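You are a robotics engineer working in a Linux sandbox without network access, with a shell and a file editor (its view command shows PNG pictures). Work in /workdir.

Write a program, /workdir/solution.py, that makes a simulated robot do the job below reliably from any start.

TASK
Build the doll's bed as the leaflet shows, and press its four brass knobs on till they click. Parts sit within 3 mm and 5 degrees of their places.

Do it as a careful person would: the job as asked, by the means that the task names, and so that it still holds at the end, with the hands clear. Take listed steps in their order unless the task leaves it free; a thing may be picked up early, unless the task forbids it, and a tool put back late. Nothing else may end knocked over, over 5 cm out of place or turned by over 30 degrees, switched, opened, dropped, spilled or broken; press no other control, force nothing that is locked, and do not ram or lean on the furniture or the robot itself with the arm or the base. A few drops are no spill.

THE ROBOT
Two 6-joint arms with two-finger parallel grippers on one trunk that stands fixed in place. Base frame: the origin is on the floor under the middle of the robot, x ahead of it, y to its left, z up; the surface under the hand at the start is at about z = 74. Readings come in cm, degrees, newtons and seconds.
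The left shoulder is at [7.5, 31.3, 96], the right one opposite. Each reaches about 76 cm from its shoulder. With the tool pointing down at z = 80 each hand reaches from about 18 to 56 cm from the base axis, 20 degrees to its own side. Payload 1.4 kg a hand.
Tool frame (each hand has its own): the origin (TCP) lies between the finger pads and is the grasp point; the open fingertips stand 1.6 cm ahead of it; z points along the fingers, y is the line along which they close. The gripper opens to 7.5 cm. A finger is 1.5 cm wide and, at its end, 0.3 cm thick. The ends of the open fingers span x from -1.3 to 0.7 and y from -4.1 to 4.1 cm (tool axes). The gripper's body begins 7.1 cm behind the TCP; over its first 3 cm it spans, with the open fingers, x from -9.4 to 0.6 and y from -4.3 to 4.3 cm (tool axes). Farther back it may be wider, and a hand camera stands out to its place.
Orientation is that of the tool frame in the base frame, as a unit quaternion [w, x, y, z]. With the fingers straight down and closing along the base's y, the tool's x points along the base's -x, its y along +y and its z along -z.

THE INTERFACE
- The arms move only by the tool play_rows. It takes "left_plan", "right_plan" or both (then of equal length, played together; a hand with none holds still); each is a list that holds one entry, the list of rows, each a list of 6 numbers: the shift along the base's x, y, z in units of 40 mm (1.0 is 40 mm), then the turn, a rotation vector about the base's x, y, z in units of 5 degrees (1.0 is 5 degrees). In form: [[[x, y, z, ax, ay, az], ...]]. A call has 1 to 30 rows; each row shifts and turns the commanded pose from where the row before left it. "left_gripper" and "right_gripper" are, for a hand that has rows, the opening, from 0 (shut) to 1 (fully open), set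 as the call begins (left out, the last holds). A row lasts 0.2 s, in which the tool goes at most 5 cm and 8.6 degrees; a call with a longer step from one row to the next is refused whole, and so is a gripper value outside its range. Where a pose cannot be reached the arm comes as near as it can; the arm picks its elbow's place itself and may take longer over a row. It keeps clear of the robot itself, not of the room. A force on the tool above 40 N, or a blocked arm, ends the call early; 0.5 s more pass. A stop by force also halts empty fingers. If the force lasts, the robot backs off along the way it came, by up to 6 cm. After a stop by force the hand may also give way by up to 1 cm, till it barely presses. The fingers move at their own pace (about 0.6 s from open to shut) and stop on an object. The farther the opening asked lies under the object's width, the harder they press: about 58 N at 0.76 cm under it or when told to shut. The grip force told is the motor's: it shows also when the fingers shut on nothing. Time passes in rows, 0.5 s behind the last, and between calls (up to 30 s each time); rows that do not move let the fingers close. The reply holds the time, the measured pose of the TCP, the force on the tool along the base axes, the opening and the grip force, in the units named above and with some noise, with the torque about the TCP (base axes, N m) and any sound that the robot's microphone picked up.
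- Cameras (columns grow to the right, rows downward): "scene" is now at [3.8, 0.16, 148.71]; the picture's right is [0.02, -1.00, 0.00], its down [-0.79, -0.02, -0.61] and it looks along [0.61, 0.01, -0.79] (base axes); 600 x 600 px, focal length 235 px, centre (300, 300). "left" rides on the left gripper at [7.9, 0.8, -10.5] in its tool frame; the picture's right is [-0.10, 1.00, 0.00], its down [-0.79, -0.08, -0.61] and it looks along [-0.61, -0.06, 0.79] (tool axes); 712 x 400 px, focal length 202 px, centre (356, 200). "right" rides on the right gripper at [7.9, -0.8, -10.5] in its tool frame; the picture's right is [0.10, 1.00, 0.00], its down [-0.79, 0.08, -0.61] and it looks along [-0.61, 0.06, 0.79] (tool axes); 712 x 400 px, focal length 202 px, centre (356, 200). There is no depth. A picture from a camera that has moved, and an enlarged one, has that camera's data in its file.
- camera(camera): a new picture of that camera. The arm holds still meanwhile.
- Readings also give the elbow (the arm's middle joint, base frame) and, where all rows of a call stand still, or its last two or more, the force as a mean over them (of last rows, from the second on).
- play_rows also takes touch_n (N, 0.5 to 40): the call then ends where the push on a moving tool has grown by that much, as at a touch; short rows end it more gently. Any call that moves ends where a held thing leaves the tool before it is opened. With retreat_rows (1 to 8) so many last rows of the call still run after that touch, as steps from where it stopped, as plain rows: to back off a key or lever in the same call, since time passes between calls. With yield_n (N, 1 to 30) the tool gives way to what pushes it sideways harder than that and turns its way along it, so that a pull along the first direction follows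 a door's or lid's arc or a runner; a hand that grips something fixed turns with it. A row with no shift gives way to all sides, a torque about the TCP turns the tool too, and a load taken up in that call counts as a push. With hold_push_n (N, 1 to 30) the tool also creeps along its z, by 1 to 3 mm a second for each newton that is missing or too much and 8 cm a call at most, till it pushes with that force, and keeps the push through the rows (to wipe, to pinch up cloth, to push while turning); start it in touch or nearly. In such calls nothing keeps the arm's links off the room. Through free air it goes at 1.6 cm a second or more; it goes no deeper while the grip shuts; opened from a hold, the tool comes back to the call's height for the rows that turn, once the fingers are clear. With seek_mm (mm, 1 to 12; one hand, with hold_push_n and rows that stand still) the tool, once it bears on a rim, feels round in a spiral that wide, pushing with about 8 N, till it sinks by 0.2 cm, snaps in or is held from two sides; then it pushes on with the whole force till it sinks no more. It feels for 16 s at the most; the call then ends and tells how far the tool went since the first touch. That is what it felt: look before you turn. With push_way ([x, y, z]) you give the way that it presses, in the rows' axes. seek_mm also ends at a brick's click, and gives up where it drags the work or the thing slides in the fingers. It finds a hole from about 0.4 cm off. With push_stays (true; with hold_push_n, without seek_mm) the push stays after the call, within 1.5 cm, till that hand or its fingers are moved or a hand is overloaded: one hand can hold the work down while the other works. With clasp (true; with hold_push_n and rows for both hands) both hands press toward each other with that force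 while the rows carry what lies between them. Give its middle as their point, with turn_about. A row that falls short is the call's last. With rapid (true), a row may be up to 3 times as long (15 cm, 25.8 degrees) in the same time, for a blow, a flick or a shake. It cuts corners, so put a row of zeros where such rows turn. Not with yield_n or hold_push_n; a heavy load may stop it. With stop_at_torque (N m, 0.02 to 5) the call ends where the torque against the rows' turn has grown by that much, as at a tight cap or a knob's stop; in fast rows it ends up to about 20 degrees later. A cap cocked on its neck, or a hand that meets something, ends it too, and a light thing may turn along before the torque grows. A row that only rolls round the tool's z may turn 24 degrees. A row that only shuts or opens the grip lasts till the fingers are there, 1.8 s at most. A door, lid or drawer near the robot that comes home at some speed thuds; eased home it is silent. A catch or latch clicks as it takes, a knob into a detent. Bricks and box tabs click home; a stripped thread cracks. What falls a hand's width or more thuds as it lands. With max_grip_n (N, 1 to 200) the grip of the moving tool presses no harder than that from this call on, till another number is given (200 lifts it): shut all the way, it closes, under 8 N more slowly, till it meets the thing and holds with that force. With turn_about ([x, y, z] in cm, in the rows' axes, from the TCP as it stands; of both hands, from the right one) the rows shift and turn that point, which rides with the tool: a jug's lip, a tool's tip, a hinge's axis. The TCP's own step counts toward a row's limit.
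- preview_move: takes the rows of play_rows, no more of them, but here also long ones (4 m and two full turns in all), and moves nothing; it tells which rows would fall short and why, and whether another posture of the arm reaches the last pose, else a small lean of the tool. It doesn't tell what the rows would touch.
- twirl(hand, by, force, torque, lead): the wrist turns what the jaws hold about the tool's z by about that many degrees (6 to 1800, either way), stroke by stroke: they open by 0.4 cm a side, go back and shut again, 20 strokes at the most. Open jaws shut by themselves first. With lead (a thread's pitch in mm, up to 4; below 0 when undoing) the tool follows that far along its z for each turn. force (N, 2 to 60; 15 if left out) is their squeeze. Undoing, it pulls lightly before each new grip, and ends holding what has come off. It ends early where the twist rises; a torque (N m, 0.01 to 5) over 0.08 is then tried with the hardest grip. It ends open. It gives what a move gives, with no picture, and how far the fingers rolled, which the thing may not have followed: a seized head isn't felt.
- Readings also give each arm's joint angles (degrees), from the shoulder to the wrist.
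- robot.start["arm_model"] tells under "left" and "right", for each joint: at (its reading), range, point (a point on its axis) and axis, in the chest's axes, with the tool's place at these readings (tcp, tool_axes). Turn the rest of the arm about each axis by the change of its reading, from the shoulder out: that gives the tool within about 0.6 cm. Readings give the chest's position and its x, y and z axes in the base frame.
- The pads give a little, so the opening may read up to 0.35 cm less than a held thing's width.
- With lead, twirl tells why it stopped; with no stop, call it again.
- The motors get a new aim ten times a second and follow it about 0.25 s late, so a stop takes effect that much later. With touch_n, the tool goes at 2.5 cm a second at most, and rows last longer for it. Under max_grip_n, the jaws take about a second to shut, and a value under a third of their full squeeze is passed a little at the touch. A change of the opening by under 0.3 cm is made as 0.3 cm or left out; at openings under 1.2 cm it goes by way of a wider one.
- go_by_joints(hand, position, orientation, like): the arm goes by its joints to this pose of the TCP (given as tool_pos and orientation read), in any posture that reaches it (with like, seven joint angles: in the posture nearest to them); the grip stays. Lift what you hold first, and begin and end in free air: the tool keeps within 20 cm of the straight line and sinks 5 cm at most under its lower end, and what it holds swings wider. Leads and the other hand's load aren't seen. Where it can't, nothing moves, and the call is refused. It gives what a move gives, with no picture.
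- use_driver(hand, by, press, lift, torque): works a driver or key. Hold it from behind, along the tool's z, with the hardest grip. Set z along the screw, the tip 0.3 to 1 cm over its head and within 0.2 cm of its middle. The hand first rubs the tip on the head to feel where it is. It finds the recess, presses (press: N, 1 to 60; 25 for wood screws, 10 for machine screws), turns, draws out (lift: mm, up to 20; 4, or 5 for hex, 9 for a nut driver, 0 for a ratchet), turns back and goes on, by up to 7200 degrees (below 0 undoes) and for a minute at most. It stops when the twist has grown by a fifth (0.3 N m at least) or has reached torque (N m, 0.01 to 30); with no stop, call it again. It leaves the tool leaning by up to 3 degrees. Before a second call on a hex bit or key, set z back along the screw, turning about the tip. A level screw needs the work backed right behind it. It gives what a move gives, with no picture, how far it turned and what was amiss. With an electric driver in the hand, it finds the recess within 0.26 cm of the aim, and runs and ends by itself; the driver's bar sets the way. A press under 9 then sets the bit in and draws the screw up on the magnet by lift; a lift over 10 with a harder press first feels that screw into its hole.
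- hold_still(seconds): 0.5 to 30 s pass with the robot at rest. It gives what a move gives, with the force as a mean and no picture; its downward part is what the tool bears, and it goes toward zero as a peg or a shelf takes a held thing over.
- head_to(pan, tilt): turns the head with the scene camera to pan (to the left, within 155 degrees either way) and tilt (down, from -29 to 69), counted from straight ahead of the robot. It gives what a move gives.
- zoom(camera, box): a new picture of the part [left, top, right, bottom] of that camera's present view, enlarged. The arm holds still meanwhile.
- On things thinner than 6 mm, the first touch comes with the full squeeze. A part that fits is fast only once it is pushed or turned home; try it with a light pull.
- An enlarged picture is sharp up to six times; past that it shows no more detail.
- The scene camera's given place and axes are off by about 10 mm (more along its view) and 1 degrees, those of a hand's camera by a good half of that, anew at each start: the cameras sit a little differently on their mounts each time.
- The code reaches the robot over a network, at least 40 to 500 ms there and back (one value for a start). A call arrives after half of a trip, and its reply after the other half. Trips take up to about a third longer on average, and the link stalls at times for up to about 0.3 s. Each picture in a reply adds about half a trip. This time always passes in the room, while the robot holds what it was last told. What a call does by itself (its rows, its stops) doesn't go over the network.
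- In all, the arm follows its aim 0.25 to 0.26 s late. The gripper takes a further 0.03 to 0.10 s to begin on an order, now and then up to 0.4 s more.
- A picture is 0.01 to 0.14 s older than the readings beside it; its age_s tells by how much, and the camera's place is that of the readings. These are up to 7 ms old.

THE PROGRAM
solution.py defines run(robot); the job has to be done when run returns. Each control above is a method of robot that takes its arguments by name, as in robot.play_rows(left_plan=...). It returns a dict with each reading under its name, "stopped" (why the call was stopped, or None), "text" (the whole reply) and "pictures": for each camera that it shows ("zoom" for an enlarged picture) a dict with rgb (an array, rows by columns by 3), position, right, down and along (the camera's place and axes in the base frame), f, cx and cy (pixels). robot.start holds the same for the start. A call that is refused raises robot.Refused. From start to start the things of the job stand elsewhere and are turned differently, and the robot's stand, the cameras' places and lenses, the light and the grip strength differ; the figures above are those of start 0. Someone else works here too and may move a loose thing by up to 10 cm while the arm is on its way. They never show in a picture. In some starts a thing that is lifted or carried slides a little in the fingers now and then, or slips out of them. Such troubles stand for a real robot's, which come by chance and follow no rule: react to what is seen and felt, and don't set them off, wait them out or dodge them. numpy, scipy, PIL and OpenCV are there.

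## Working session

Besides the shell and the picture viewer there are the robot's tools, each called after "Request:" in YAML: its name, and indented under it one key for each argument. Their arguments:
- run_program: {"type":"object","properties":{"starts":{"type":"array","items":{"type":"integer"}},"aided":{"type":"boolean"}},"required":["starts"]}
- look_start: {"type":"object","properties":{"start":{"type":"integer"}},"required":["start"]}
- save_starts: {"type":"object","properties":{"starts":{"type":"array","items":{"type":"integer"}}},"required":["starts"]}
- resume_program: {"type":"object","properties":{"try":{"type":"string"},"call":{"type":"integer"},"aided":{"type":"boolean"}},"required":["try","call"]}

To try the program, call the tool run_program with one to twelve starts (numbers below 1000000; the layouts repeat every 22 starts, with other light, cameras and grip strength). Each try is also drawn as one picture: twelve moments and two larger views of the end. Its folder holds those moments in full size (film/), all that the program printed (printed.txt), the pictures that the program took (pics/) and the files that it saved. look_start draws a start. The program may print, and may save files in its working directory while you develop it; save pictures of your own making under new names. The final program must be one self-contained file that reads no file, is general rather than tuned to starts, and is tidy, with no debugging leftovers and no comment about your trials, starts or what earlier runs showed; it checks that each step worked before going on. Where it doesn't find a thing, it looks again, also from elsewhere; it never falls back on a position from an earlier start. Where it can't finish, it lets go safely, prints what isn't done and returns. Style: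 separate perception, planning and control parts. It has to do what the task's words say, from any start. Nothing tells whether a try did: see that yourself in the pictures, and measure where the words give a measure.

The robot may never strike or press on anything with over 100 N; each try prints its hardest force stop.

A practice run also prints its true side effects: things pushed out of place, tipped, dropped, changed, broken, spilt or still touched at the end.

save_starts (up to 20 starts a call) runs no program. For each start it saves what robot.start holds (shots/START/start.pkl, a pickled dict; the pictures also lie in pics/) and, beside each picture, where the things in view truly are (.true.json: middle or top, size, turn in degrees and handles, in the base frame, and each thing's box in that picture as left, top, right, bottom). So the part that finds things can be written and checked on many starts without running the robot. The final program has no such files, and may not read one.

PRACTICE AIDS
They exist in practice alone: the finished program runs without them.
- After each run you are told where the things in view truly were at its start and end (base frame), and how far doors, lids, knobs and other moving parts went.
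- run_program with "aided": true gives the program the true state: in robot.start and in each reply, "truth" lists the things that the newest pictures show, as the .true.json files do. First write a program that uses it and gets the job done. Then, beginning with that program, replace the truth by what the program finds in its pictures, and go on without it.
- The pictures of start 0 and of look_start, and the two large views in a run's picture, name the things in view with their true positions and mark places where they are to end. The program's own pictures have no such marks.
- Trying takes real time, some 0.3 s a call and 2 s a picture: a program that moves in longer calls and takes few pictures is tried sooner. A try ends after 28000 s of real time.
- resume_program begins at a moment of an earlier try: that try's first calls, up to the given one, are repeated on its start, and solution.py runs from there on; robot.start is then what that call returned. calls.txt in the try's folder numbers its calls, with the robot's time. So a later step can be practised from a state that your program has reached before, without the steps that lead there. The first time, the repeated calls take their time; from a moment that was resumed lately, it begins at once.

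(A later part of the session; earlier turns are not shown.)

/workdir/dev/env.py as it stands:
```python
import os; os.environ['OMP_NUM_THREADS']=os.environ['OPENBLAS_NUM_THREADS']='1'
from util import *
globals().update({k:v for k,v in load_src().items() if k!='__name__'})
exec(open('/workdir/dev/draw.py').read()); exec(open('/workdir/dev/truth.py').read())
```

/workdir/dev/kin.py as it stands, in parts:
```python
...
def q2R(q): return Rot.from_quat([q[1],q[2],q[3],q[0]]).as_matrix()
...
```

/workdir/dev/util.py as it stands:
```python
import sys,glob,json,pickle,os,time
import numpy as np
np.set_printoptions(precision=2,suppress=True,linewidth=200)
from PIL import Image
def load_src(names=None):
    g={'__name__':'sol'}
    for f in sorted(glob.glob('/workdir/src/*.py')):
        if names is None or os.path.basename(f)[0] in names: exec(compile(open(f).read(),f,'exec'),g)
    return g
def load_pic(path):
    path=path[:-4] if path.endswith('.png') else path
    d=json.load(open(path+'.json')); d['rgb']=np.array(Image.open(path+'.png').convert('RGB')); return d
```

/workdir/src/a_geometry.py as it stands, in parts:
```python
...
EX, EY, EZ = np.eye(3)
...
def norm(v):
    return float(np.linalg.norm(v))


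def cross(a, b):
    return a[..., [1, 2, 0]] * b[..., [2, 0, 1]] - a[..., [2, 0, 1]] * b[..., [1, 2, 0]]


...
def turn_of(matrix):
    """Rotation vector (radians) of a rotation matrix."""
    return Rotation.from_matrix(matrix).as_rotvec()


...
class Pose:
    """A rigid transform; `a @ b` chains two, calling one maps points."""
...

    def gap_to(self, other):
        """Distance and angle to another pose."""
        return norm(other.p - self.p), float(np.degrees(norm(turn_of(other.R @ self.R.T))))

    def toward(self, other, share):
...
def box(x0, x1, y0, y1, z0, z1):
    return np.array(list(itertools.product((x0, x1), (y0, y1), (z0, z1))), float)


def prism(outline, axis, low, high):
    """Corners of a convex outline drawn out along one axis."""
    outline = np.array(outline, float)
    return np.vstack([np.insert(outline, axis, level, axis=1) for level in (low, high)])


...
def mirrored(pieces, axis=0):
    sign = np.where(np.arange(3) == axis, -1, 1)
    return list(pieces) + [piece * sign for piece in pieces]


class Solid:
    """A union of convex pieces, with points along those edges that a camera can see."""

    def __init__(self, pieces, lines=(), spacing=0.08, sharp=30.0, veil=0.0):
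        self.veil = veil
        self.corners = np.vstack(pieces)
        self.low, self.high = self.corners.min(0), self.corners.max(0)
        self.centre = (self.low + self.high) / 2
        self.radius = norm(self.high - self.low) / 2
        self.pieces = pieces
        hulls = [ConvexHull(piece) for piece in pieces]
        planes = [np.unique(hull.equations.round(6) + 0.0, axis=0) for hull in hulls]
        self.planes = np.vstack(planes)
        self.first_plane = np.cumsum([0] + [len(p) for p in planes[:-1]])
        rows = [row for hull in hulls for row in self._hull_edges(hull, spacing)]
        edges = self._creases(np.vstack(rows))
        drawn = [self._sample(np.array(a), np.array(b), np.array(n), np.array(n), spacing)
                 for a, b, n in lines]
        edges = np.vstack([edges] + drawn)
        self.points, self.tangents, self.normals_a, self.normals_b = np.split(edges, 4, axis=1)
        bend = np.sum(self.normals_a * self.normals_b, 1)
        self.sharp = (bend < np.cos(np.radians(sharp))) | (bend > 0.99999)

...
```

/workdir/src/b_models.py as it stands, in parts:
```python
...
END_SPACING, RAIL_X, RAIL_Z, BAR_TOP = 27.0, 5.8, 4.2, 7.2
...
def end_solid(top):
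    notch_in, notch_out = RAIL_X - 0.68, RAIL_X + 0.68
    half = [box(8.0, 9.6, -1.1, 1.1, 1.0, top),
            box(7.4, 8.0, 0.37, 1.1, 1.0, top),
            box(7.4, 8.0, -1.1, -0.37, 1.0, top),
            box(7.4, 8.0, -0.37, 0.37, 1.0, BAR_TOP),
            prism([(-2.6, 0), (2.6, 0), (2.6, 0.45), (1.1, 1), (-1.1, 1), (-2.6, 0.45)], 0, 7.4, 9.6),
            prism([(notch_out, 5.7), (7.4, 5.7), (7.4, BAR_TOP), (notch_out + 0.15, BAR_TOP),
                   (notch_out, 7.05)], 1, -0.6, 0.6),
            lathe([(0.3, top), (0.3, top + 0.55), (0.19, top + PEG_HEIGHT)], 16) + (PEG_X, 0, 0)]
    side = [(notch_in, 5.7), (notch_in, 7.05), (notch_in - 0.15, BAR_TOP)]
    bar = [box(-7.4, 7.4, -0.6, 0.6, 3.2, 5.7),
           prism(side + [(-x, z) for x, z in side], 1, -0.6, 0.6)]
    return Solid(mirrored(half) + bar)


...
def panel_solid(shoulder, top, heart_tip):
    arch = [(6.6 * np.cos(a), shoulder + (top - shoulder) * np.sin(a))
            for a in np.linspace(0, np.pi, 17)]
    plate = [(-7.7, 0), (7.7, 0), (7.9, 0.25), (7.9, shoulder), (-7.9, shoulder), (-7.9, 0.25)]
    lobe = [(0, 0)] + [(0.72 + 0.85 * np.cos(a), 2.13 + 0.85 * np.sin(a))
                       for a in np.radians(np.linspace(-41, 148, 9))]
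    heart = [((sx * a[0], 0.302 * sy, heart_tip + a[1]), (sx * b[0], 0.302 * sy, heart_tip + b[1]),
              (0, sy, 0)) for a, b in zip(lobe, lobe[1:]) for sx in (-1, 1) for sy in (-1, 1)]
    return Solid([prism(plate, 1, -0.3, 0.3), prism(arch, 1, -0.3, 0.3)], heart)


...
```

Request:
run_program:
  starts: [0,1,2,3,4,5,6,7,8,9]
  aided: true

```text
start 0: the program crashed; ended at 5 s after 5 calls; force stops 0; side effects: none; picture: runs/009_start0/film.png
truly, at the start (base frame, cm): short bed end middle [53.3, -15.5, 81.5], turned 13.0 degrees; side rail middle [47.5, 20.5, 76.4], turned 0.0 degrees; side rail middle [47.5, 25.2, 76.4], turned 0.0 degrees; bed slat middle [36.5, 39.1, 75.6], turned -90.0 degrees; bed slat middle [39.7, 36.0, 75.6], turned -90.0 degrees; bed slat middle [45.3, 42.6, 75.6], turned -89.0 degrees; bed slat middle [57.4, 34.8, 75.6], turned -9.0 degrees; bed slat middle [59.9, 45.9, 75.0], turned -176.0 degrees; tall heart panel middle [48.5, -36.0, 81.0], turned -90.0 degrees; short heart panel middle [48.5, -31.0, 78.5], turned -90.0 degrees; bed knob middle [45.7, -14.6, 76.0], turned -1.0 degrees; bed knob middle [34.6, -20.9, 76.0], turned 122.0 degrees; bed knob middle [37.4, -5.6, 76.0], turned -112.0 degrees; bed knob middle [44.5, -46.8, 75.4], turned -81.0 degrees; panel holder middle [48.5, -33.5, 76.3], turned -90.0 degrees; green felt board middle [49.0, 0.0, 74.4], turned -90.0 degrees
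truly, at the end (base frame, cm): short bed end middle [53.3, -15.5, 81.5], turned 13.0 degrees; side rail middle [47.5, 20.5, 76.4], turned 0.0 degrees; side rail middle [47.5, 25.2, 76.4], turned 0.0 degrees; bed slat middle [36.5, 39.1, 75.6], turned -90.0 degrees; bed slat middle [39.7, 36.0, 75.6], turned -90.0 degrees; bed slat middle [45.3, 42.6, 75.6], turned -89.0 degrees; bed slat middle [57.4, 34.8, 75.6], turned -9.0 degrees; bed slat middle [59.9, 45.9, 75.0], turned -176.0 degrees; tall heart panel middle [48.5, -36.0, 81.0], turned -90.0 degrees; short heart panel middle [48.5, -31.0, 78.5], turned -90.0 degrees; bed knob middle [45.7, -14.6, 76.0], turned -1.0 degrees; bed knob middle [34.6, -20.9, 76.0], turned 122.0 degrees; bed knob middle [37.4, -5.6, 76.0], turned -112.0 degrees; bed knob middle [44.5, -46.8, 75.4], turned -81.0 degrees
Traceback (most recent call last):
  File "solution.py", line 87, in run
    c=[t for t in th if t['name']=='green felt board'][0]['centre']
      ~~~~~~~~~~~~~~~~~~~~~~~~~~~~~~~~~~~~~~~~~~~~~~~~^^^
IndexError: list index out of range

start 1: the program crashed; ended at 5 s after 5 calls; force stops 0; side effects: none; picture: runs/009_start1/film.png
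truly, at the start (base frame, cm): short bed end middle [60.4, -25.1, 81.5], turned -85.0 degrees; side rail middle [52.5, 15.5, 76.4], turned 0.0 degrees; side rail middle [52.5, 20.2, 76.4], turned 0.0 degrees; bed slat middle [37.3, 31.8, 75.6], turned -112.0 degrees; bed slat middle [44.7, 31.0, 75.6], turned -90.0 degrees; bed slat middle [49.9, 31.0, 75.6], turned -90.0 degrees; bed slat middle [55.1, 31.0, 75.6], turned -90.0 degrees; bed slat middle [67.7, 29.1, 75.6], turned 85.0 degrees; tall heart panel middle [53.5, -41.0, 81.0], turned -90.0 degrees; short heart panel middle [53.5, -36.0, 78.5], turned -90.0 degrees; bed knob middle [41.4, -14.7, 76.0], turned 25.0 degrees; bed knob middle [34.4, -41.1, 75.1], turned 84.0 degrees; bed knob middle [56.9, -16.8, 76.0], turned 53.0 degrees; bed knob middle [44.5, -28.5, 76.0], turned 48.0 degrees; panel holder middle [53.5, -38.5, 76.3], turned -90.0 degrees
truly, at the end (base frame, cm): short bed end middle [60.4, -25.1, 81.5], turned -85.0 degrees; side rail middle [52.5, 15.5, 76.4], turned 0.0 degrees; side rail middle [52.5, 20.2, 76.4], turned 0.0 degrees; bed slat middle [37.3, 31.8, 75.6], turned -112.0 degrees; bed slat middle [44.7, 31.0, 75.6], turned -90.0 degrees; bed slat middle [49.9, 31.0, 75.6], turned -90.0 degrees; bed slat middle [55.1, 31.0, 75.6], turned -90.0 degrees; bed slat middle [67.7, 29.1, 75.6], turned 85.0 degrees; tall heart panel middle [53.5, -41.0, 81.0], turned -90.0 degrees; short heart panel middle [53.5, -36.0, 78.5], turned -90.0 degrees; bed knob middle [41.4, -14.7, 76.0], turned 25.0 degrees; bed knob middle [34.4, -41.1, 75.1], turned 84.0 degrees; bed knob middle [56.9, -16.8, 76.0], turned 53.0 degrees; bed knob middle [44.5, -28.5, 76.0], turned 48.0 degrees
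Traceback (most recent call last):
  File "solution.py", line 87, in run
    c=[t for t in th if t['name']=='green felt board'][0]['centre']
      ~~~~~~~~~~~~~~~~~~~~~~~~~~~~~~~~~~~~~~~~~~~~~~~~^^^
IndexError: list index out of range

start 2: the program crashed; ended at 5 s after 5 calls; force stops 0; side effects: none; picture: runs/009_start2/film.png
truly, at the start (base frame, cm): short bed end middle [60.2, -22.0, 81.5], turned 5.0 degrees; side rail middle [52.5, 15.5, 76.4], turned 0.0 degrees; side rail middle [52.5, 20.2, 76.4], turned 0.0 degrees; bed slat middle [39.5, 31.0, 75.6], turned -90.0 degrees; bed slat middle [48.2, 40.8, 74.7], turned 176.0 degrees; bed slat middle [49.9, 31.0, 75.6], turned -90.0 degrees; bed slat middle [55.1, 31.0, 75.6], turned -90.0 degrees; bed slat middle [68.2, 34.7, 75.6], turned -23.0 degrees; tall heart panel middle [53.5, -41.0, 81.0], turned -90.0 degrees; short heart panel middle [53.5, -36.0, 78.5], turned -90.0 degrees; bed knob middle [41.0, 9.0, 76.0], turned 104.0 degrees; bed knob middle [39.9, -16.2, 76.0], turned 84.0 degrees; bed knob middle [50.9, -3.3, 76.0], turned -44.0 degrees; bed knob middle [37.9, -12.0, 76.0], turned -18.0 degrees; panel holder middle [53.5, -38.5, 76.3], turned -90.0 degrees; green felt board middle [54.0, -5.0, 74.4], turned -90.0 degrees
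truly, at the end (base frame, cm): short bed end middle [60.2, -22.0, 81.5], turned 5.0 degrees; side rail middle [52.5, 15.5, 76.4], turned 0.0 degrees; side rail middle [52.5, 20.2, 76.4], turned 0.0 degrees; bed slat middle [39.5, 31.0, 75.6], turned -90.0 degrees; bed slat middle [48.2, 40.8, 74.7], turned 176.0 degrees; bed slat middle [49.9, 31.0, 75.6], turned -90.0 degrees; bed slat middle [55.1, 31.0, 75.6], turned -90.0 degrees; bed slat middle [68.2, 34.7, 75.6], turned -23.0 degrees; tall heart panel middle [53.5, -41.0, 81.0], turned -90.0 degrees; short heart panel middle [53.5, -36.0, 78.5], turned -90.0 degrees; bed knob middle [41.0, 9.0, 76.0], turned 104.0 degrees; bed knob middle [39.9, -16.2, 76.0], turned 84.0 degrees; bed knob middle [50.9, -3.3, 76.0], turned -44.0 degrees; bed knob middle [37.9, -12.0, 76.0], turned -18.0 degrees
Traceback (most recent call last):
  File "solution.py", line 87, in run
    c=[t for t in th if t['name']=='green felt board'][0]['centre']
      ~~~~~~~~~~~~~~~~~~~~~~~~~~~~~~~~~~~~~~~~~~~~~~~~^^^
IndexError: list index out of range

start 3: the program crashed; ended at 5 s after 5 calls; force stops 0; side effects: none; picture: runs/009_start3/film.png
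truly, at the start (base frame, cm): short bed end middle [56.2, -9.0, 81.5], turned 179.0 degrees; side rail middle [52.5, 25.5, 76.4], turned 0.0 degrees; side rail middle [52.5, 30.2, 76.4], turned 0.0 degrees; bed slat middle [36.9, 46.6, 75.6], turned -91.0 degrees; bed slat middle [44.8, 8.6, 75.6], turned -78.0 degrees; bed slat middle [56.2, 10.3, 75.6], turned 153.0 degrees; bed slat middle [58.0, 40.7, 75.6], turned 76.0 degrees; bed slat middle [68.1, 40.3, 75.6], turned -50.0 degrees; tall heart panel middle [53.5, -31.0, 81.0], turned -90.0 degrees; short heart panel middle [53.5, -26.0, 78.5], turned -90.0 degrees; bed knob middle [45.0, -11.4, 76.0], turned 76.0 degrees; bed knob middle [38.3, -8.5, 76.0], turned -92.0 degrees; bed knob middle [40.8, -33.7, 76.0], turned -62.0 degrees; bed knob middle [49.8, -36.2, 76.0], turned -149.0 degrees; tall bed end middle [61.0, 18.5, 83.5], turned -90.0 degrees; green felt board middle [54.0, 5.0, 74.4], turned -90.0 degrees
truly, at the end (base frame, cm): short bed end middle [56.2, -9.0, 81.5], turned 179.0 degrees; side rail middle [52.5, 25.5, 76.4], turned 0.0 degrees; side rail middle [52.5, 30.2, 76.4], turned 0.0 degrees; bed slat middle [36.9, 46.6, 75.6], turned -91.0 degrees; bed slat middle [44.8, 8.6, 75.6], turned -78.0 degrees; bed slat middle [56.2, 10.3, 75.6], turned 153.0 degrees; bed slat middle [58.0, 40.7, 75.6], turned 76.0 degrees; bed slat middle [68.1, 40.3, 75.6], turned -50.0 degrees; tall heart panel middle [53.5, -31.0, 81.0], turned -90.0 degrees; short heart panel middle [53.5, -26.0, 78.5], turned -90.0 degrees; bed knob middle [45.0, -11.4, 76.0], turned 76.0 degrees; bed knob middle [38.3, -8.5, 76.0], turned -92.0 degrees; bed knob middle [40.8, -33.7, 76.0], turned -62.0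 degrees; bed knob middle [49.8, -36.2, 76.0], turned -149.0 degrees
Traceback (most recent call last):
  File "solution.py", line 87, in run
    c=[t for t in th if t['name']=='green felt board'][0]['centre']
      ~~~~~~~~~~~~~~~~~~~~~~~~~~~~~~~~~~~~~~~~~~~~~~~~^^^
IndexError: list index out of range

start 4: the program crashed; ended at 5 s after 5 calls; force stops 0; side effects: none; picture: runs/009_start4/film.png
truly, at the start (base frame, cm): short bed end middle [39.7, -21.5, 81.5], turned 15.0 degrees; side rail middle [47.5, 10.5, 76.4], turned 0.0 degrees; side rail middle [47.5, 15.2, 76.4], turned 0.0 degrees; bed slat middle [36.4, 32.2, 75.6], turned 82.0 degrees; bed slat middle [36.6, 2.2, 75.6], turned -140.0 degrees; bed slat middle [42.0, 30.9, 75.6], turned -96.0 degrees; bed slat middle [63.1, 25.9, 75.6], turned -128.0 degrees; bed slat middle [55.3, 26.0, 75.6], turned -90.0 degrees; tall heart panel middle [48.5, -46.0, 81.0], turned -90.0 degrees; short heart panel middle [48.5, -41.0, 78.5], turned -90.0 degrees; bed knob middle [33.6, -50.8, 76.0], turned -90.0 degrees; bed knob middle [37.7, -55.9, 75.1], turned 76.0 degrees; bed knob middle [28.8, -17.1, 75.1], turned 173.0 degrees; bed knob middle [31.6, -27.8, 76.0], turned -25.0 degrees; green felt board middle [49.0, -10.0, 74.4], turned -90.0 degrees; tall bed end middle [56.0, 3.5, 83.5], turned -90.0 degrees
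truly, at the end (base frame, cm): short bed end middle [39.7, -21.5, 81.5], turned 15.0 degrees; side rail middle [47.5, 10.5, 76.4], turned 0.0 degrees; side rail middle [47.5, 15.2, 76.4], turned 0.0 degrees; bed slat middle [36.4, 32.2, 75.6], turned 82.0 degrees; bed slat middle [36.6, 2.2, 75.6], turned -140.0 degrees; bed slat middle [42.0, 30.9, 75.6], turned -96.0 degrees; bed slat middle [63.1, 25.9, 75.6], turned -128.0 degrees; bed slat middle [55.3, 26.0, 75.6], turned -90.0 degrees; tall heart panel middle [48.5, -46.0, 81.0], turned -90.0 degrees; short heart panel middle [48.5, -41.0, 78.5], turned -90.0 degrees; bed knob middle [33.6, -50.8, 76.0], turned -90.0 degrees; bed knob middle [37.7, -55.9, 75.1], turned 76.0 degrees; bed knob middle [28.8, -17.1, 75.1], turned 173.0 degrees; bed knob middle [31.6, -27.8, 76.0], turned -25.0 degrees
Traceback (most recent call last):
  File "solution.py", line 87, in run
    c=[t for t in th if t['name']=='green felt board'][0]['centre']
      ~~~~~~~~~~~~~~~~~~~~~~~~~~~~~~~~~~~~~~~~~~~~~~~~^^^
IndexError: list index out of range

start 5: the program crashed; ended at 4 s after 5 calls; force stops 0; side effects: none; picture: runs/009_start5/film.png
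truly, at the start (base frame, cm): short bed end middle [48.9, 0.0, 81.5], turned 10.0 degrees; side rail middle [49.6, 34.5, 76.4], turned -177.0 degrees; side rail middle [47.5, 40.2, 76.4], turned 0.0 degrees; bed slat middle [34.3, 56.3, 75.6], turned 89.0 degrees; bed slat middle [39.7, 51.0, 75.6], turned -90.0 degrees; bed slat middle [34.5, 24.4, 75.6], turned 100.0 degrees; bed slat middle [50.1, 51.0, 75.6], turned -90.0 degrees; tall heart panel middle [48.5, -21.0, 81.0], turned -90.0 degrees; short heart panel middle [48.5, -16.0, 78.5], turned -90.0 degrees; bed knob middle [41.2, 1.1, 76.0], turned 51.0 degrees; bed knob middle [58.7, -0.7, 76.0], turned -164.0 degrees; bed knob middle [34.8, 9.1, 76.0], turned -169.0 degrees; bed knob middle [43.3, -31.1, 75.1], turned -12.0 degrees; panel holder middle [48.5, -18.5, 76.3], turned -90.0 degrees; tall bed end middle [56.0, 28.5, 83.5], turned -90.0 degrees; green felt board middle [49.0, 15.0, 74.4], turned -90.0 degrees
truly, at the end (base frame, cm): short bed end middle [48.9, 0.0, 81.5], turned 10.0 degrees; side rail middle [49.6, 34.5, 76.4], turned -177.0 degrees; side rail middle [47.5, 40.2, 76.4], turned 0.0 degrees; bed slat middle [34.3, 56.3, 75.6], turned 89.0 degrees; bed slat middle [39.7, 51.0, 75.6], turned -90.0 degrees; bed slat middle [34.5, 24.4, 75.6], turned 100.0 degrees; bed slat middle [50.1, 51.0, 75.6], turned -90.0 degrees; bed slat middle [61.9, 57.9, 75.6], turned 60.0 degrees; tall heart panel middle [48.5, -21.0, 81.0], turned -90.0 degrees; short heart panel middle [48.5, -16.0, 78.5], turned -90.0 degrees; bed knob middle [41.2, 1.1, 76.0], turned 51.0 degrees; bed knob middle [58.7, -0.7, 76.0], turned -164.0 degrees; bed knob middle [34.8, 9.1, 76.0], turned -169.0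 degrees; bed knob middle [43.3, -31.1, 75.1], turned -12.0 degrees
Traceback (most recent call last):
  File "solution.py", line 87, in run
    c=[t for t in th if t['name']=='green felt board'][0]['centre']
      ~~~~~~~~~~~~~~~~~~~~~~~~~~~~~~~~~~~~~~~~~~~~~~~~^^^
IndexError: list index out of range

start 6: the program crashed; ended at 5 s after 5 calls; force stops 0; side effects: none; picture: runs/009_start6/film.png
truly, at the start (base frame, cm): short bed end middle [52.6, 1.7, 81.5], turned 136.0 degrees; side rail middle [60.3, 49.5, 76.4], turned 89.0 degrees; side rail middle [47.5, 30.2, 76.4], turned 0.0 degrees; bed slat middle [48.6, 47.9, 75.6], turned 119.0 degrees; bed slat middle [39.7, 41.0, 75.6], turned -90.0 degrees; bed slat middle [46.0, 25.0, 75.6], turned -172.0 degrees; bed slat middle [29.7, 14.7, 74.7], turned 92.0 degrees; bed slat middle [55.3, 41.0, 75.6], turned -90.0 degrees; tall heart panel middle [48.5, -31.0, 81.0], turned -90.0 degrees; short heart panel middle [48.5, -26.0, 78.5], turned -90.0 degrees; bed knob middle [31.3, -20.8, 76.0], turned -22.0 degrees; bed knob middle [48.2, -10.2, 76.0], turned -86.0 degrees; bed knob middle [34.5, -13.7, 76.0], turned 74.0 degrees; bed knob middle [29.5, -32.4, 75.1], turned 127.0 degrees; panel holder middle [48.5, -28.5, 76.3], turned -90.0 degrees; tall bed end middle [56.0, 18.5, 83.5], turned -90.0 degrees
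truly, at the end (base frame, cm): short bed end middle [52.6, 1.7, 81.5], turned 136.0 degrees; side rail middle [60.3, 49.5, 76.4], turned 89.0 degrees; side rail middle [47.5, 30.2, 76.4], turned 0.0 degrees; bed slat middle [48.6, 47.9, 75.6], turned 119.0 degrees; bed slat middle [39.7, 41.0, 75.6], turned -90.0 degrees; bed slat middle [46.0, 25.0, 75.6], turned -172.0 degrees; bed slat middle [29.7, 14.7, 74.7], turned 92.0 degrees; bed slat middle [55.3, 41.0, 75.6], turned -90.0 degrees; tall heart panel middle [48.5, -31.0, 81.0], turned -90.0 degrees; short heart panel middle [48.5, -26.0, 78.5], turned -90.0 degrees; bed knob middle [31.3, -20.8, 76.0], turned -22.0 degrees; bed knob middle [48.2, -10.2, 76.0], turned -86.0 degrees; bed knob middle [34.5, -13.7, 76.0], turned 74.0 degrees; bed knob middle [29.5, -32.4, 75.1], turned 127.0 degrees
Traceback (most recent call last):
  File "solution.py", line 87, in run
    c=[t for t in th if t['name']=='green felt board'][0]['centre']
      ~~~~~~~~~~~~~~~~~~~~~~~~~~~~~~~~~~~~~~~~~~~~~~~~^^^
IndexError: list index out of range

start 7: the program crashed; ended at 5 s after 5 calls; force stops 0; side effects: none; picture: runs/009_start7/film.png
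truly, at the start (base frame, cm): short bed end middle [50.0, -21.5, 81.5], turned -90.0 degrees; side rail middle [51.3, -3.8, 76.4], turned -131.0 degrees; side rail middle [51.7, 24.9, 76.4], turned 7.0 degrees; bed slat middle [34.2, 4.9, 75.6], turned 63.0 degrees; bed slat middle [63.2, 37.8, 75.6], turned 93.0 degrees; bed slat middle [35.7, 39.3, 75.6], turned 64.0 degrees; bed slat middle [42.7, 19.5, 75.6], turned -177.0 degrees; bed slat middle [55.3, 36.0, 75.6], turned -90.0 degrees; tall heart panel middle [48.5, -36.0, 81.0], turned -90.0 degrees; short heart panel middle [48.5, -31.0, 78.5], turned -90.0 degrees; bed knob middle [29.4, -20.3, 75.1], turned 12.0 degrees; bed knob middle [29.0, -43.0, 75.1], turned 137.0 degrees; bed knob middle [37.0, -14.5, 76.0], turned -150.0 degrees; bed knob middle [50.8, -47.7, 75.1], turned -106.0 degrees; tall bed end middle [56.0, 13.5, 83.5], turned -90.0 degrees; panel holder middle [48.5, -33.5, 76.3], turned -90.0 degrees
truly, at the end (base frame, cm): short bed end middle [50.0, -21.5, 81.5], turned -90.0 degrees; side rail middle [51.3, -3.8, 76.4], turned -131.0 degrees; side rail middle [51.7, 24.9, 76.4], turned 7.0 degrees; bed slat middle [34.2, 4.9, 75.6], turned 63.0 degrees; bed slat middle [63.2, 37.8, 75.6], turned 93.0 degrees; bed slat middle [35.7, 39.3, 75.6], turned 64.0 degrees; bed slat middle [42.7, 19.5, 75.6], turned -177.0 degrees; bed slat middle [55.3, 36.0, 75.6], turned -90.0 degrees; tall heart panel middle [48.5, -36.0, 81.0], turned -90.0 degrees; short heart panel middle [48.5, -31.0, 78.5], turned -90.0 degrees; bed knob middle [29.4, -20.3, 75.1], turned 12.0 degrees; bed knob middle [29.0, -43.0, 75.1], turned 137.0 degrees; bed knob middle [37.0, -14.5, 76.0], turned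 -150.0 degrees; bed knob middle [50.8, -47.7, 75.1], turned -106.0 degrees
Traceback (most recent call last):
  File "solution.py", line 87, in run
    c=[t for t in th if t['name']=='green felt board'][0]['centre']
      ~~~~~~~~~~~~~~~~~~~~~~~~~~~~~~~~~~~~~~~~~~~~~~~~^^^
IndexError: list index out of range

start 8: the program crashed; ended at 4 s after 5 calls; force stops 0; side effects: none; picture: runs/009_start8/film.png
truly, at the start (base frame, cm): short bed end middle [49.0, -35.7, 81.5], turned -164.0 degrees; side rail middle [47.5, -16.9, 76.4], turned -15.0 degrees; side rail middle [47.5, 5.2, 76.4], turned 0.0 degrees; bed slat middle [32.2, 25.8, 75.4], turned -118.0 degrees; bed slat middle [37.2, -3.5, 75.6], turned -161.0 degrees; bed slat middle [44.6, 17.5, 75.6], turned 95.0 degrees; bed slat middle [53.6, 17.6, 75.6], turned 75.0 degrees; bed slat middle [61.0, 16.6, 75.6], turned 98.0 degrees; tall heart panel middle [48.5, -56.0, 81.0], turned -90.0 degrees; short heart panel middle [48.5, -51.0, 78.5], turned -90.0 degrees; bed knob middle [29.3, -21.5, 75.1], turned 100.0 degrees; bed knob middle [38.9, -34.2, 76.0], turned 47.0 degrees; bed knob middle [35.7, -27.4, 76.0], turned 23.0 degrees; green felt board middle [49.0, -20.0, 74.4], turned -90.0 degrees; tall bed end middle [56.0, -6.5, 83.5], turned -90.0 degrees; panel holder middle [48.5, -53.5, 76.3], turned -90.0 degrees
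truly, at the end (base frame, cm): short bed end middle [49.0, -35.7, 81.5], turned -164.0 degrees; side rail middle [47.5, -16.9, 76.4], turned -15.0 degrees; side rail middle [47.5, 5.2, 76.4], turned 0.0 degrees; bed slat middle [32.2, 25.8, 75.4], turned -118.0 degrees; bed slat middle [37.2, -3.5, 75.6], turned -161.0 degrees; bed slat middle [44.6, 17.5, 75.6], turned 95.0 degrees; bed slat middle [53.6, 17.6, 75.6], turned 75.0 degrees; bed slat middle [61.0, 16.6, 75.6], turned 98.0 degrees; tall heart panel middle [48.5, -56.0, 81.0], turned -90.0 degrees; short heart panel middle [48.5, -51.0, 78.5], turned -90.0 degrees; bed knob middle [29.3, -21.5, 75.1], turned 100.0 degrees; bed knob middle [38.9, -34.2, 76.0], turned 47.0 degrees; bed knob middle [35.7, -27.4, 76.0], turned 23.0 degrees
Traceback (most recent call last):
  File "solution.py", line 87, in run
    c=[t for t in th if t['name']=='green felt board'][0]['centre']
      ~~~~~~~~~~~~~~~~~~~~~~~~~~~~~~~~~~~~~~~~~~~~~~~~^^^
IndexError: list index out of range

start 9: the program crashed; ended at 5 s after 5 calls; force stops 0; side effects: none; picture: runs/009_start9/film.png
truly, at the start (base frame, cm): short bed end middle [50.6, -16.2, 81.5], turned -105.0 degrees; side rail middle [52.5, 25.5, 76.4], turned 0.0 degrees; side rail middle [52.5, 30.2, 76.4], turned 0.0 degrees; bed slat middle [39.5, 41.0, 75.6], turned -90.0 degrees; bed slat middle [44.7, 41.0, 75.6], turned -90.0 degrees; bed slat middle [42.8, 16.0, 75.6], turned 174.0 degrees; bed slat middle [55.1, 41.0, 75.6], turned -90.0 degrees; bed slat middle [65.5, 48.4, 75.6], turned 44.0 degrees; tall heart panel middle [53.5, -31.0, 81.0], turned -90.0 degrees; short heart panel middle [53.5, -26.0, 78.5], turned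 -90.0 degrees; bed knob middle [53.8, -1.1, 76.0], turned 159.0 degrees; bed knob middle [40.0, 8.3, 76.0], turned -7.0 degrees; bed knob middle [42.1, -29.1, 76.0], turned -62.0 degrees; bed knob middle [48.6, -40.8, 75.1], turned -115.0 degrees; panel holder middle [53.5, -28.5, 76.3], turned -90.0 degrees; tall bed end middle [61.0, 18.5, 83.5], turned -90.0 degrees
truly, at the end (base frame, cm): short bed end middle [50.6, -16.2, 81.5], turned -105.0 degrees; side rail middle [52.5, 25.5, 76.4], turned 0.0 degrees; side rail middle [52.5, 30.2, 76.4], turned 0.0 degrees; bed slat middle [39.5, 41.0, 75.6], turned -90.0 degrees; bed slat middle [44.7, 41.0, 75.6], turned -90.0 degrees; bed slat middle [42.8, 16.0, 75.6], turned 174.0 degrees; bed slat middle [55.1, 41.0, 75.6], turned -90.0 degrees; bed slat middle [65.5, 48.4, 75.6], turned 44.0 degrees; tall heart panel middle [53.5, -31.0, 81.0], turned -90.0 degrees; short heart panel middle [53.5, -26.0, 78.5], turned -90.0 degrees; bed knob middle [53.8, -1.1, 76.0], turned 159.0 degrees; bed knob middle [40.0, 8.3, 76.0], turned -7.0 degrees; bed knob middle [42.1, -29.1, 76.0], turned -62.0 degrees; bed knob middle [48.6, -40.8, 75.1], turned -115.0 degrees
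Traceback (most recent call last):
  File "solution.py", line 87, in run
    c=[t for t in th if t['name']=='green felt board'][0]['centre']
      ~~~~~~~~~~~~~~~~~~~~~~~~~~~~~~~~~~~~~~~~~~~~~~~~^^^
IndexError: list index out of range
```

```bash
tail -32 /tmp/ps.txt
```

```text
root      1349  0.2  0.0      0     0 ?        I    09:57   0:03 [kdamond.0]
Mem:            3984         315        3637          13         250        3669
USER       PID %CPU %MEM    VSZ   RSS TTY      STAT START   TIME COMMAND
root         1  0.2  0.3  64672 12932 ?        S<Ll 09:36   0:09 /process_api --firecracker-init --addr 0.0.0.0:2024 --max-ws-buffer-size 32768 --bloc
root      1349  0.2  0.0      0     0 ?        I    09:57   0:03 [kdamond.0]
Mem:            3984         315        3637          13         250        3669
USER       PID %CPU %MEM    VSZ   RSS TTY      STAT START   TIME COMMAND
root         1  0.2  0.3  64672 12932 ?        S<Ll 09:36   0:09 /process_api --firecracker-init --addr 0.0.0.0:2024 --max-ws-buffer-size 32768 --bloc
root      1349  0.2  0.0      0     0 ?        I    09:57   0:03 [kdamond.0]
Mem:            3984         315        3637          13         250        3669
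USER       PID %CPU %MEM    VSZ   RSS TTY      STAT START   TIME COMMAND
root         1  0.2  0.3  64672 12932 ?        S<Ll 09:36   0:09 /process_api --firecracker-init --addr 0.0.0.0:2024 --max-ws-buffer-size 32768 --bloc
root      1349  0.2  0.0      0     0 ?        I    09:57   0:03 [kdamond.0]
Mem:            3984         320        3675          13         207        3664
USER       PID %CPU %MEM    VSZ   RSS TTY      STAT START   TIME COMMAND
root         1  0.2  0.3  64672 12932 ?        S<Ll 09:36   0:09 /process_api --firecracker-init --addr 0.0.0.0:2024 --max-ws-buffer-size 32768 --bloc
root      1349  0.2  0.0      0     0 ?        I    09:57   0:03 [kdamond.0]
Mem:            3984         317        3697          13         187        3666
USER       PID %CPU %MEM    VSZ   RSS TTY      STAT START   TIME COMMAND
root         1  0.2  0.3  64672 12932 ?        S<Ll 09:36   0:09 /process_api --firecracker-init --addr 0.0.0.0:2024 --max-ws-buffer-size 32768 --bloc
root      1349  0.2  0.0      0     0 ?        I    09:57   0:03 [kdamond.0]
Mem:            3984         318        3696          13         187        3666
USER       PID %CPU %MEM    VSZ   RSS TTY      STAT START   TIME COMMAND
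root         1  0.2  0.3  64672 12932 ?        S<Ll 09:36   0:09 /process_api --firecracker-init --addr 0.0.0.0:2024 --max-ws-buffer-size 32768 --bloc
root      1349  0.2  0.0      0     0 ?        I    09:57   0:03 [kdamond.0]
Mem:            3984         318        3696          13         187        3666
```

```bash
cd /workdir; python - <<'E'
import re
p='src/a_geometry.py'; s=open(p).read()
s=s.replace('''    """A union of convex pieces, with points along those edges that a camera can see."""

    def __init__(self, pieces, lines=(), spacing=0.08, sharp=30.0, veil=0.0):
        self.veil = veil
        self.corners = np.vstack(pieces)
        self.low, self.high = self.corners.min(0), self.corners.max(0)
        self.centre = (self.low + self.high) / 2
        self.radius = norm(self.high - self.low) / 2
        self.pieces = pieces
''','''    """A union of convex pieces, with points along those edges that a camera can see.

    `lines` are edges drawn on its faces, `bulk` a few boxes that enclose it, and `veil` is
    the margin within which it counts as hiding what lies behind it.
    """

    def __init__(self, pieces, lines=(), bulk=None, spacing=0.08, sharp=30.0, veil=0.0):
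        self.veil = veil
        self.corners = np.vstack(pieces)
        self.low, self.high = self.corners.min(0), self.corners.max(0)
        self.centre = (self.low + self.high) / 2
        self.radius = norm(self.high - self.low) / 2
        self.bulk = np.array([(b.min(0), b.max(0)) for b in bulk or [self.corners]])
''')
open(p,'w').write(s)
p='src/b_models.py'; s=open(p).read()
s=s.replace('''    return Solid(mirrored(half) + bar)
''','''    bulk = mirrored([box(7.4, 9.6, -1.1, 1.1, 0, top), half[4], half[6]])
    return Solid(mirrored(half) + bar, bulk=bulk + [box(-7.4, 7.4, -0.6, 0.6, 3.2, BAR_TOP)])
''')
s=s.replace('''    return Solid([prism(plate, 1, -0.3, 0.3), prism(arch, 1, -0.3, 0.3)], heart)
''','''    pieces = [prism(plate, 1, -0.3, 0.3), prism(arch, 1, -0.3, 0.3)]
    return Solid(pieces, heart, bulk=pieces)
''')
open(p,'w').write(s)
E
cat > src/b_robot.py <<'E'


# ======================================================================================
# Models of the robot (the gripper in its tool frame)
# ======================================================================================

FULL_OPENING, TIP_Z = 7.5, 1.6

# Cuts through a finger: z, front x, back x, and inner and outer y from its gripping face.
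FINGER_CUTS = np.array([(TIP_Z, 0.6, -0.5, 0, 0.26), (0, 0.66, -1.96, 0, 0.5),
                        (-1, 0.66, -2.84, 0.07, 0.71), (-3, 0.72, -4.64, 0.2, 1.43),
                        (-4.2, 0.75, -6.8, 0.26, 1.9), (-5, 0.78, -9.6, 0.3, 2.2)])


def finger_solid(side):
    cuts = [box(back, front, side * inner, side * outer, z, z)
            for z, front, back, inner, outer in FINGER_CUTS]
    return Solid([np.vstack(pair) for pair in zip(cuts, cuts[1:])], sharp=100, veil=0.12)


def screen(*boxes):
    return Solid([box(*limits) for limits in boxes], spacing=50, veil=0.2)


FINGER_SOLIDS = {side: finger_solid(side) for side in (1, -1)}
FINGER_FEET = {side: screen((-9.8, 0.8, -2 * side, 2.2 * side, -6.8, -5)) for side in (1, -1)}
PALM = screen((-10, 0.6, -4.9, 4.9, -9.3, -5.6), (-7.5, -1.3, -3.1, 3.1, -20, -9))
CAMERA_MOUNT = screen((-2, 8, -2, 2, -12.6, -11), (6.5, 12, -3.3, 3.3, -15, -9.5))
LINK_SCREENS = {1: screen((-6.5, 6.5, -6.5, 6.5, 0, 32)),
                2: screen((-10.5, -1.5, -4.5, 4.5, -3, 28)),
                3: screen((-4, 4, -4, 4, -3, 4), (-11.5, -3.5, -3.4, 3.4, 3, 11))}


def beads(start, end, radius, count):
    return np.c_[np.linspace(start, end, count), np.full(count, radius)]


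def finger_balls():
    """Balls (x, y, z, radius) that fill the finger on the side of +y."""
    balls = []
    for z in (TIP_Z - 0.14, 1.0, 0.4, -0.4, -1.4, -2.6, -3.8, -5.0):
        _, front, back, _, outer = (np.interp(-z, -FINGER_CUTS[:, 0], c) for c in FINGER_CUTS.T)
        r = outer / 2
        count = int(np.ceil((front - back) / (0.7 + 1.2 * r))) + 1
        balls.append(beads((front - r, r, z), (back + r, r, z), r, count))
    return np.vstack(balls + [beads((-0.4, 1.1, -6.2), (-8.8, 1.1, -6.2), 1.4, 4)])


FINGER_BALLS = finger_balls()
PALM_BALLS = np.vstack([beads((-1.2, y, -7.6), (-8.2, y, -7.6), 2.3, 4) for y in (-3, 0, 3)]
                       + [beads((-4.4, 0, -11), (-4.4, 0, -17), 3.8, 3),
                          beads((0.5, 0, -11.8), (5.5, 0, -11.8), 1.6, 3),
                          beads((9.3, -0.8, -12.3), (9.3, 0.8, -12.3), 3.0, 2)])
LINK_BALLS = {1: beads((0, 0, 16), (0, 0, 26.4), 7.0, 2), 2: beads((-6, 0, 4), (-6, 0, 24.5), 5.5, 5),
              3: beads((-5, 0, 7.4), (-8.5, 0, 7.4), 4.3, 2)}
TRUNK_BOXES = np.array([[(-15, -42, 0), (17.5, 42, 92)], [(-6, -6, 90), (8, 6, 160)]], float)


def gripper_balls(opening):
    finger = FINGER_BALLS + (0, opening / 2, 0, 0)
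    return np.vstack([finger, finger * (1, -1, 1, 1), PALM_BALLS])


def spin(axis, degrees):
    """Rotation matrices about axis 0, 1 or 2 for an array of angles."""
    c, s = np.cos(np.radians(degrees)), np.sin(np.radians(degrees))
    a, b = (axis + 1) % 3, (axis + 2) % 3
    R = np.zeros(np.shape(degrees) + (3, 3))
    R[..., axis, axis], R[..., a, a], R[..., b, b], R[..., a, b], R[..., b, a] = 1, c, c, -s, s
    return R


class Linkage:
    """Kinematics of one arm. Joint angles count from the upright pose, alike for both arms."""

    AXES = (2, 1, 1, 1, 0, 2)
    LINKS = np.array([(2, 0, 0), (0, 0, 26.4), (-6, 0, 24.5), (0, 0, 7.4), (0, 0, 0), (4.4, 0, 16.63)])
    LISTED = [0, 1, 3, 4, 5, 6]
    UPRIGHT = np.array([0, 0, 0, 0, 90, 0])
    STRAIGHTEST_ELBOW = 22.0

    def __init__(self, model, chest):
        self.base = np.r_[model["point"][0][:2], model["point"][1][2]] + np.round(chest, 1)
        mirror = np.sign(model["axis"][0][2])
        self.signs = np.array([mirror, 1, 1, 1, mirror, mirror])
        ends = (np.array(model["range"])[self.LISTED].T - self.UPRIGHT) * self.signs
        self.low, self.high = ends.min(0), ends.max(0)
        self.low[2] = self.STRAIGHTEST_ELBOW

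    def from_reading(self, angles):
        return (np.array(angles)[self.LISTED] - self.UPRIGHT) * self.signs

    def chain(self, q):
        """Places of the six joints and the TCP, and the axes of the six links."""
        q = np.asarray(q, float)
        places, axes, R = [np.broadcast_to(self.base, q.shape[:-1] + (3,))], [], np.eye(3)
        for j in range(6):
            R = R @ spin(self.AXES[j], q[..., j])
            axes.append(R)
            places.append(places[-1] + R @ self.LINKS[j])
        return places, axes

    def pose(self, q):
        places, axes = self.chain(q)
        return Pose(places[-1], axes[-1])

    def jacobian(self, q):
        """Shift (cm) and turn (radians) of the tool for a degree of each joint."""
        places, axes = self.chain(q)
        ways = np.array([R[:, k] for R, k in zip(axes, self.AXES)])
        return np.radians(np.c_[cross(ways, places[-1] - np.array(places[:-1])), ways].T)

    def solve(self, p, R):
        """Joint angles, elbow up, for one tool pose or many; NaN where it is too far."""
        wrist = p - R @ self.LINKS[5] - self.base
        swing = np.degrees(np.arctan2(wrist[..., 1], wrist[..., 0]))
        R = spin(2, -swing) @ R
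        side = -np.arcsin(np.clip(R[..., 1, 2], -1, 1))
        roll = np.arctan2(R[..., 1, 0], R[..., 1, 1])
        pitch = (np.arctan2(R[..., 0, 2], R[..., 2, 2]) + 1) % (2 * np.pi) - 1
        out = np.hypot(wrist[..., 0], wrist[..., 1]) - self.LINKS[0, 0] - self.LINKS[3, 2] * np.sin(pitch)
        up = wrist[..., 2] - self.LINKS[3, 2] * np.cos(pitch)
        upper, fore = norm(self.LINKS[1]), norm(self.LINKS[2])
        cosine = (out ** 2 + up ** 2 - upper ** 2 - fore ** 2) / (2 * upper * fore)
        bend = np.arccos(np.where(np.abs(cosine) <= 1, cosine, np.nan))
        shoulder = np.arctan2(out, up) - np.arctan2(fore * np.sin(bend), upper + fore * np.cos(bend))
        elbow = bend - np.arctan2(self.LINKS[2, 0], self.LINKS[2, 2])
        rest = np.degrees([shoulder, elbow, pitch - shoulder - elbow, side, roll])
        return np.stack([swing, *rest], -1)

    def room(self, q):
        """Degrees left to the nearest joint limit."""
        return np.nan_to_num(np.minimum(q - self.low, self.high - q), nan=-99).min(-1)


class Calibration:
    """Tracks how far an arm truly stands from its readings, as a Kalman filter.

    The state holds six joint offsets, the sag of four joints under the arm's weight, a shift of
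    the base, and six joint errors that hold only near the pose of the last look.
    """

    SPREAD = np.r_[np.full(6, 2.0), np.full(4, 0.8), np.full(3, 0.5), 0.15, 0.15, 0.15, 0.3, 0.3, 0.3]
    DRIFT = 0.012
    NEAR = 70.0
    LOCAL = slice(13, 19)

    def __init__(self, linkage):
        self.linkage = linkage
        self.x = np.zeros(len(self.SPREAD))
        self.P = np.diag(self.SPREAD ** 2)
        self.looked_at = np.zeros(6)

    def _kept(self, q):
        return np.exp(-np.linalg.norm(q - self.looked_at, axis=-1) / self.NEAR)

    def _levers(self, q):
        places, axes = self.linkage.chain(q)
        weight = (places[4] + places[6]) / 2
        return np.stack([cross(weight - places[j], -EZ + 0 * weight)[..., None, :]
                         @ axes[j][..., self.linkage.AXES[j], None] / reach
                         for j, reach in ((1, 30), (2, 30), (3, 15), (4, 15))], -1)[..., 0, 0, :]

    def error(self, q):
        """True joint angles less the read ones."""
        error = self.x[:6] + self._kept(q)[..., None] * self.x[self.LOCAL]
        error[..., 1:5] += self.x[6:10] * self._levers(q)
        return error

    @property
    def shift(self):
        return self.x[10:13]

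    def chain(self, q):
        places, axes = self.linkage.chain(q + self.error(q))
        return [place + self.shift for place in places], axes

    def pose(self, q):
        places, axes = self.chain(q)
        return Pose(places[-1], axes[-1])

    def solve(self, p, R):
        """The readings at which the tool truly has this pose."""
        true = self.linkage.solve(p - self.shift, R)
        return true - self.error(true - self.error(true))

    def _predict(self, q):
        kept, scale = self._kept(q), np.ones(len(self.x))
        scale[self.LOCAL] = kept
        fresh = np.full(len(self.x), self.DRIFT ** 2 * (1 - kept))
        fresh[self.LOCAL] = self.SPREAD[self.LOCAL] ** 2 * (1 - kept ** 2 + 0.03)
        J = self.linkage.jacobian(q + self.error(q))
        H = np.c_[J, J[:, 1:5] * self._levers(q), np.eye(6, 3), J]
        return self.x * scale, self.P * np.outer(scale, scale) + np.diag(fresh), H

    def doubt(self, q):
        """Uncertainty of the tool's pose, as a basis for `Fit`."""
        _, P, H = self._predict(q)
        return np.linalg.cholesky(H @ P @ H.T + 1e-12 * np.eye(6))

    def learn(self, q, pose, covariance):
        """Takes in a fitted tool pose; the covariance is in units of `doubt`."""
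        doubt, expected = self.doubt(q), self.pose(q)
        x, P, H = self._predict(q)
        gain = P @ np.linalg.solve(doubt, H).T
        self.x, self.looked_at = x, q.copy()
        for _ in range(2):
            self.x = self.x + gain @ np.linalg.solve(doubt, expected.twist_to(pose))
            expected = self.pose(q)
        self.P = P - gain @ (np.eye(6) - covariance) @ gain.T
E
python - <<'E'
p='/workdir/src/a_geometry.py'; s=open(p).read()
s=s.replace('''    def gap_to(self, other):
        """Distance and angle to another pose."""
        return norm(other.p - self.p), float(np.degrees(norm(turn_of(other.R @ self.R.T))))
''','''    def twist_to(self, other):
        """Shift and turn (radians) that lead to another pose."""
        return np.r_[other.p - self.p, turn_of(other.R @ self.R.T)]

    def gap_to(self, other):
        """Distance and angle to another pose."""
        twist = self.twist_to(other)
        return norm(twist[:3]), float(np.degrees(norm(twist[3:])))
''')
open(p,'w').write(s)
E
cat > /tmp/k.py <<'E'
import sys; sys.path.insert(0,'/workdir/dev')
from env import *
import kin
S=pickle.load(open(f'/workdir/shots/0/start.pkl','rb'))
for h in('left','right'):
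    L=Linkage(S['arm_model'][h],S['chest position']); q=L.from_reading(S[h+'_joint angles']); P=L.pose(q)
    print(L.base,L.low,L.high,q,P.p,S[h+'_tool_pos'],np.abs(P.R-kin.q2R(S[h+'_orientation'])).max())
    Q=np.random.default_rng(0).uniform([-60,-20,30,-60,-60,-100],[60,70,120,80,60,100],(1000,6)); pl,ax=L.chain(Q); e=np.abs(L.solve(pl[-1],ax[-1])-Q).max(1); print((e<1e-6).mean())
    C=Calibration(L); print(C._levers(q),C._levers(Q).shape,np.sqrt(np.diag(C.doubt(q)@C.doubt(q).T)),C.solve(P.p,P.R))
    print(L.pose([5,-35,85,75,0,0]).p, len(gripper_balls(3)))
E
python /tmp/k.py
```

```text
[ 6. 30. 96.] [-173.  -88.   22.  -88.  -88. -118.] [148. 118. 175.  88.  88. 118.] [39.5  3.6 90.8 85.5 -1.1 38.5] [ 23.46  48.35 102.47] [23.47, 48.37, 102.49] 0.0019937748532677622
0.996
[ 0.83  0.77 -0.11  0.1 ] (1000, 4) [1.26 1.17 1.27 0.05 0.05 0.05] [39.5  3.6 90.8 85.5 -1.1 38.5]
[ 24.86  31.65 120.58] 100
[  6. -30.  96.] [-148.  -88.   22.  -88.  -88. -118.] [173. 118. 175.  88.  88. 118.] [ 0.  26.6 93.8 58.8  0.9 -1. ] [ 39.93 -30.34  88.3 ] [39.89, -30.33, 88.28] 0.001832095614483548
0.996
[ 1.13  0.74 -0.13 -0.01] (1000, 4) [1.54 1.42 1.52 0.04 0.06 0.05] [ 0.  26.6 93.8 58.8  0.9 -1. ]
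[ 24.86 -28.35 120.58] 100
```

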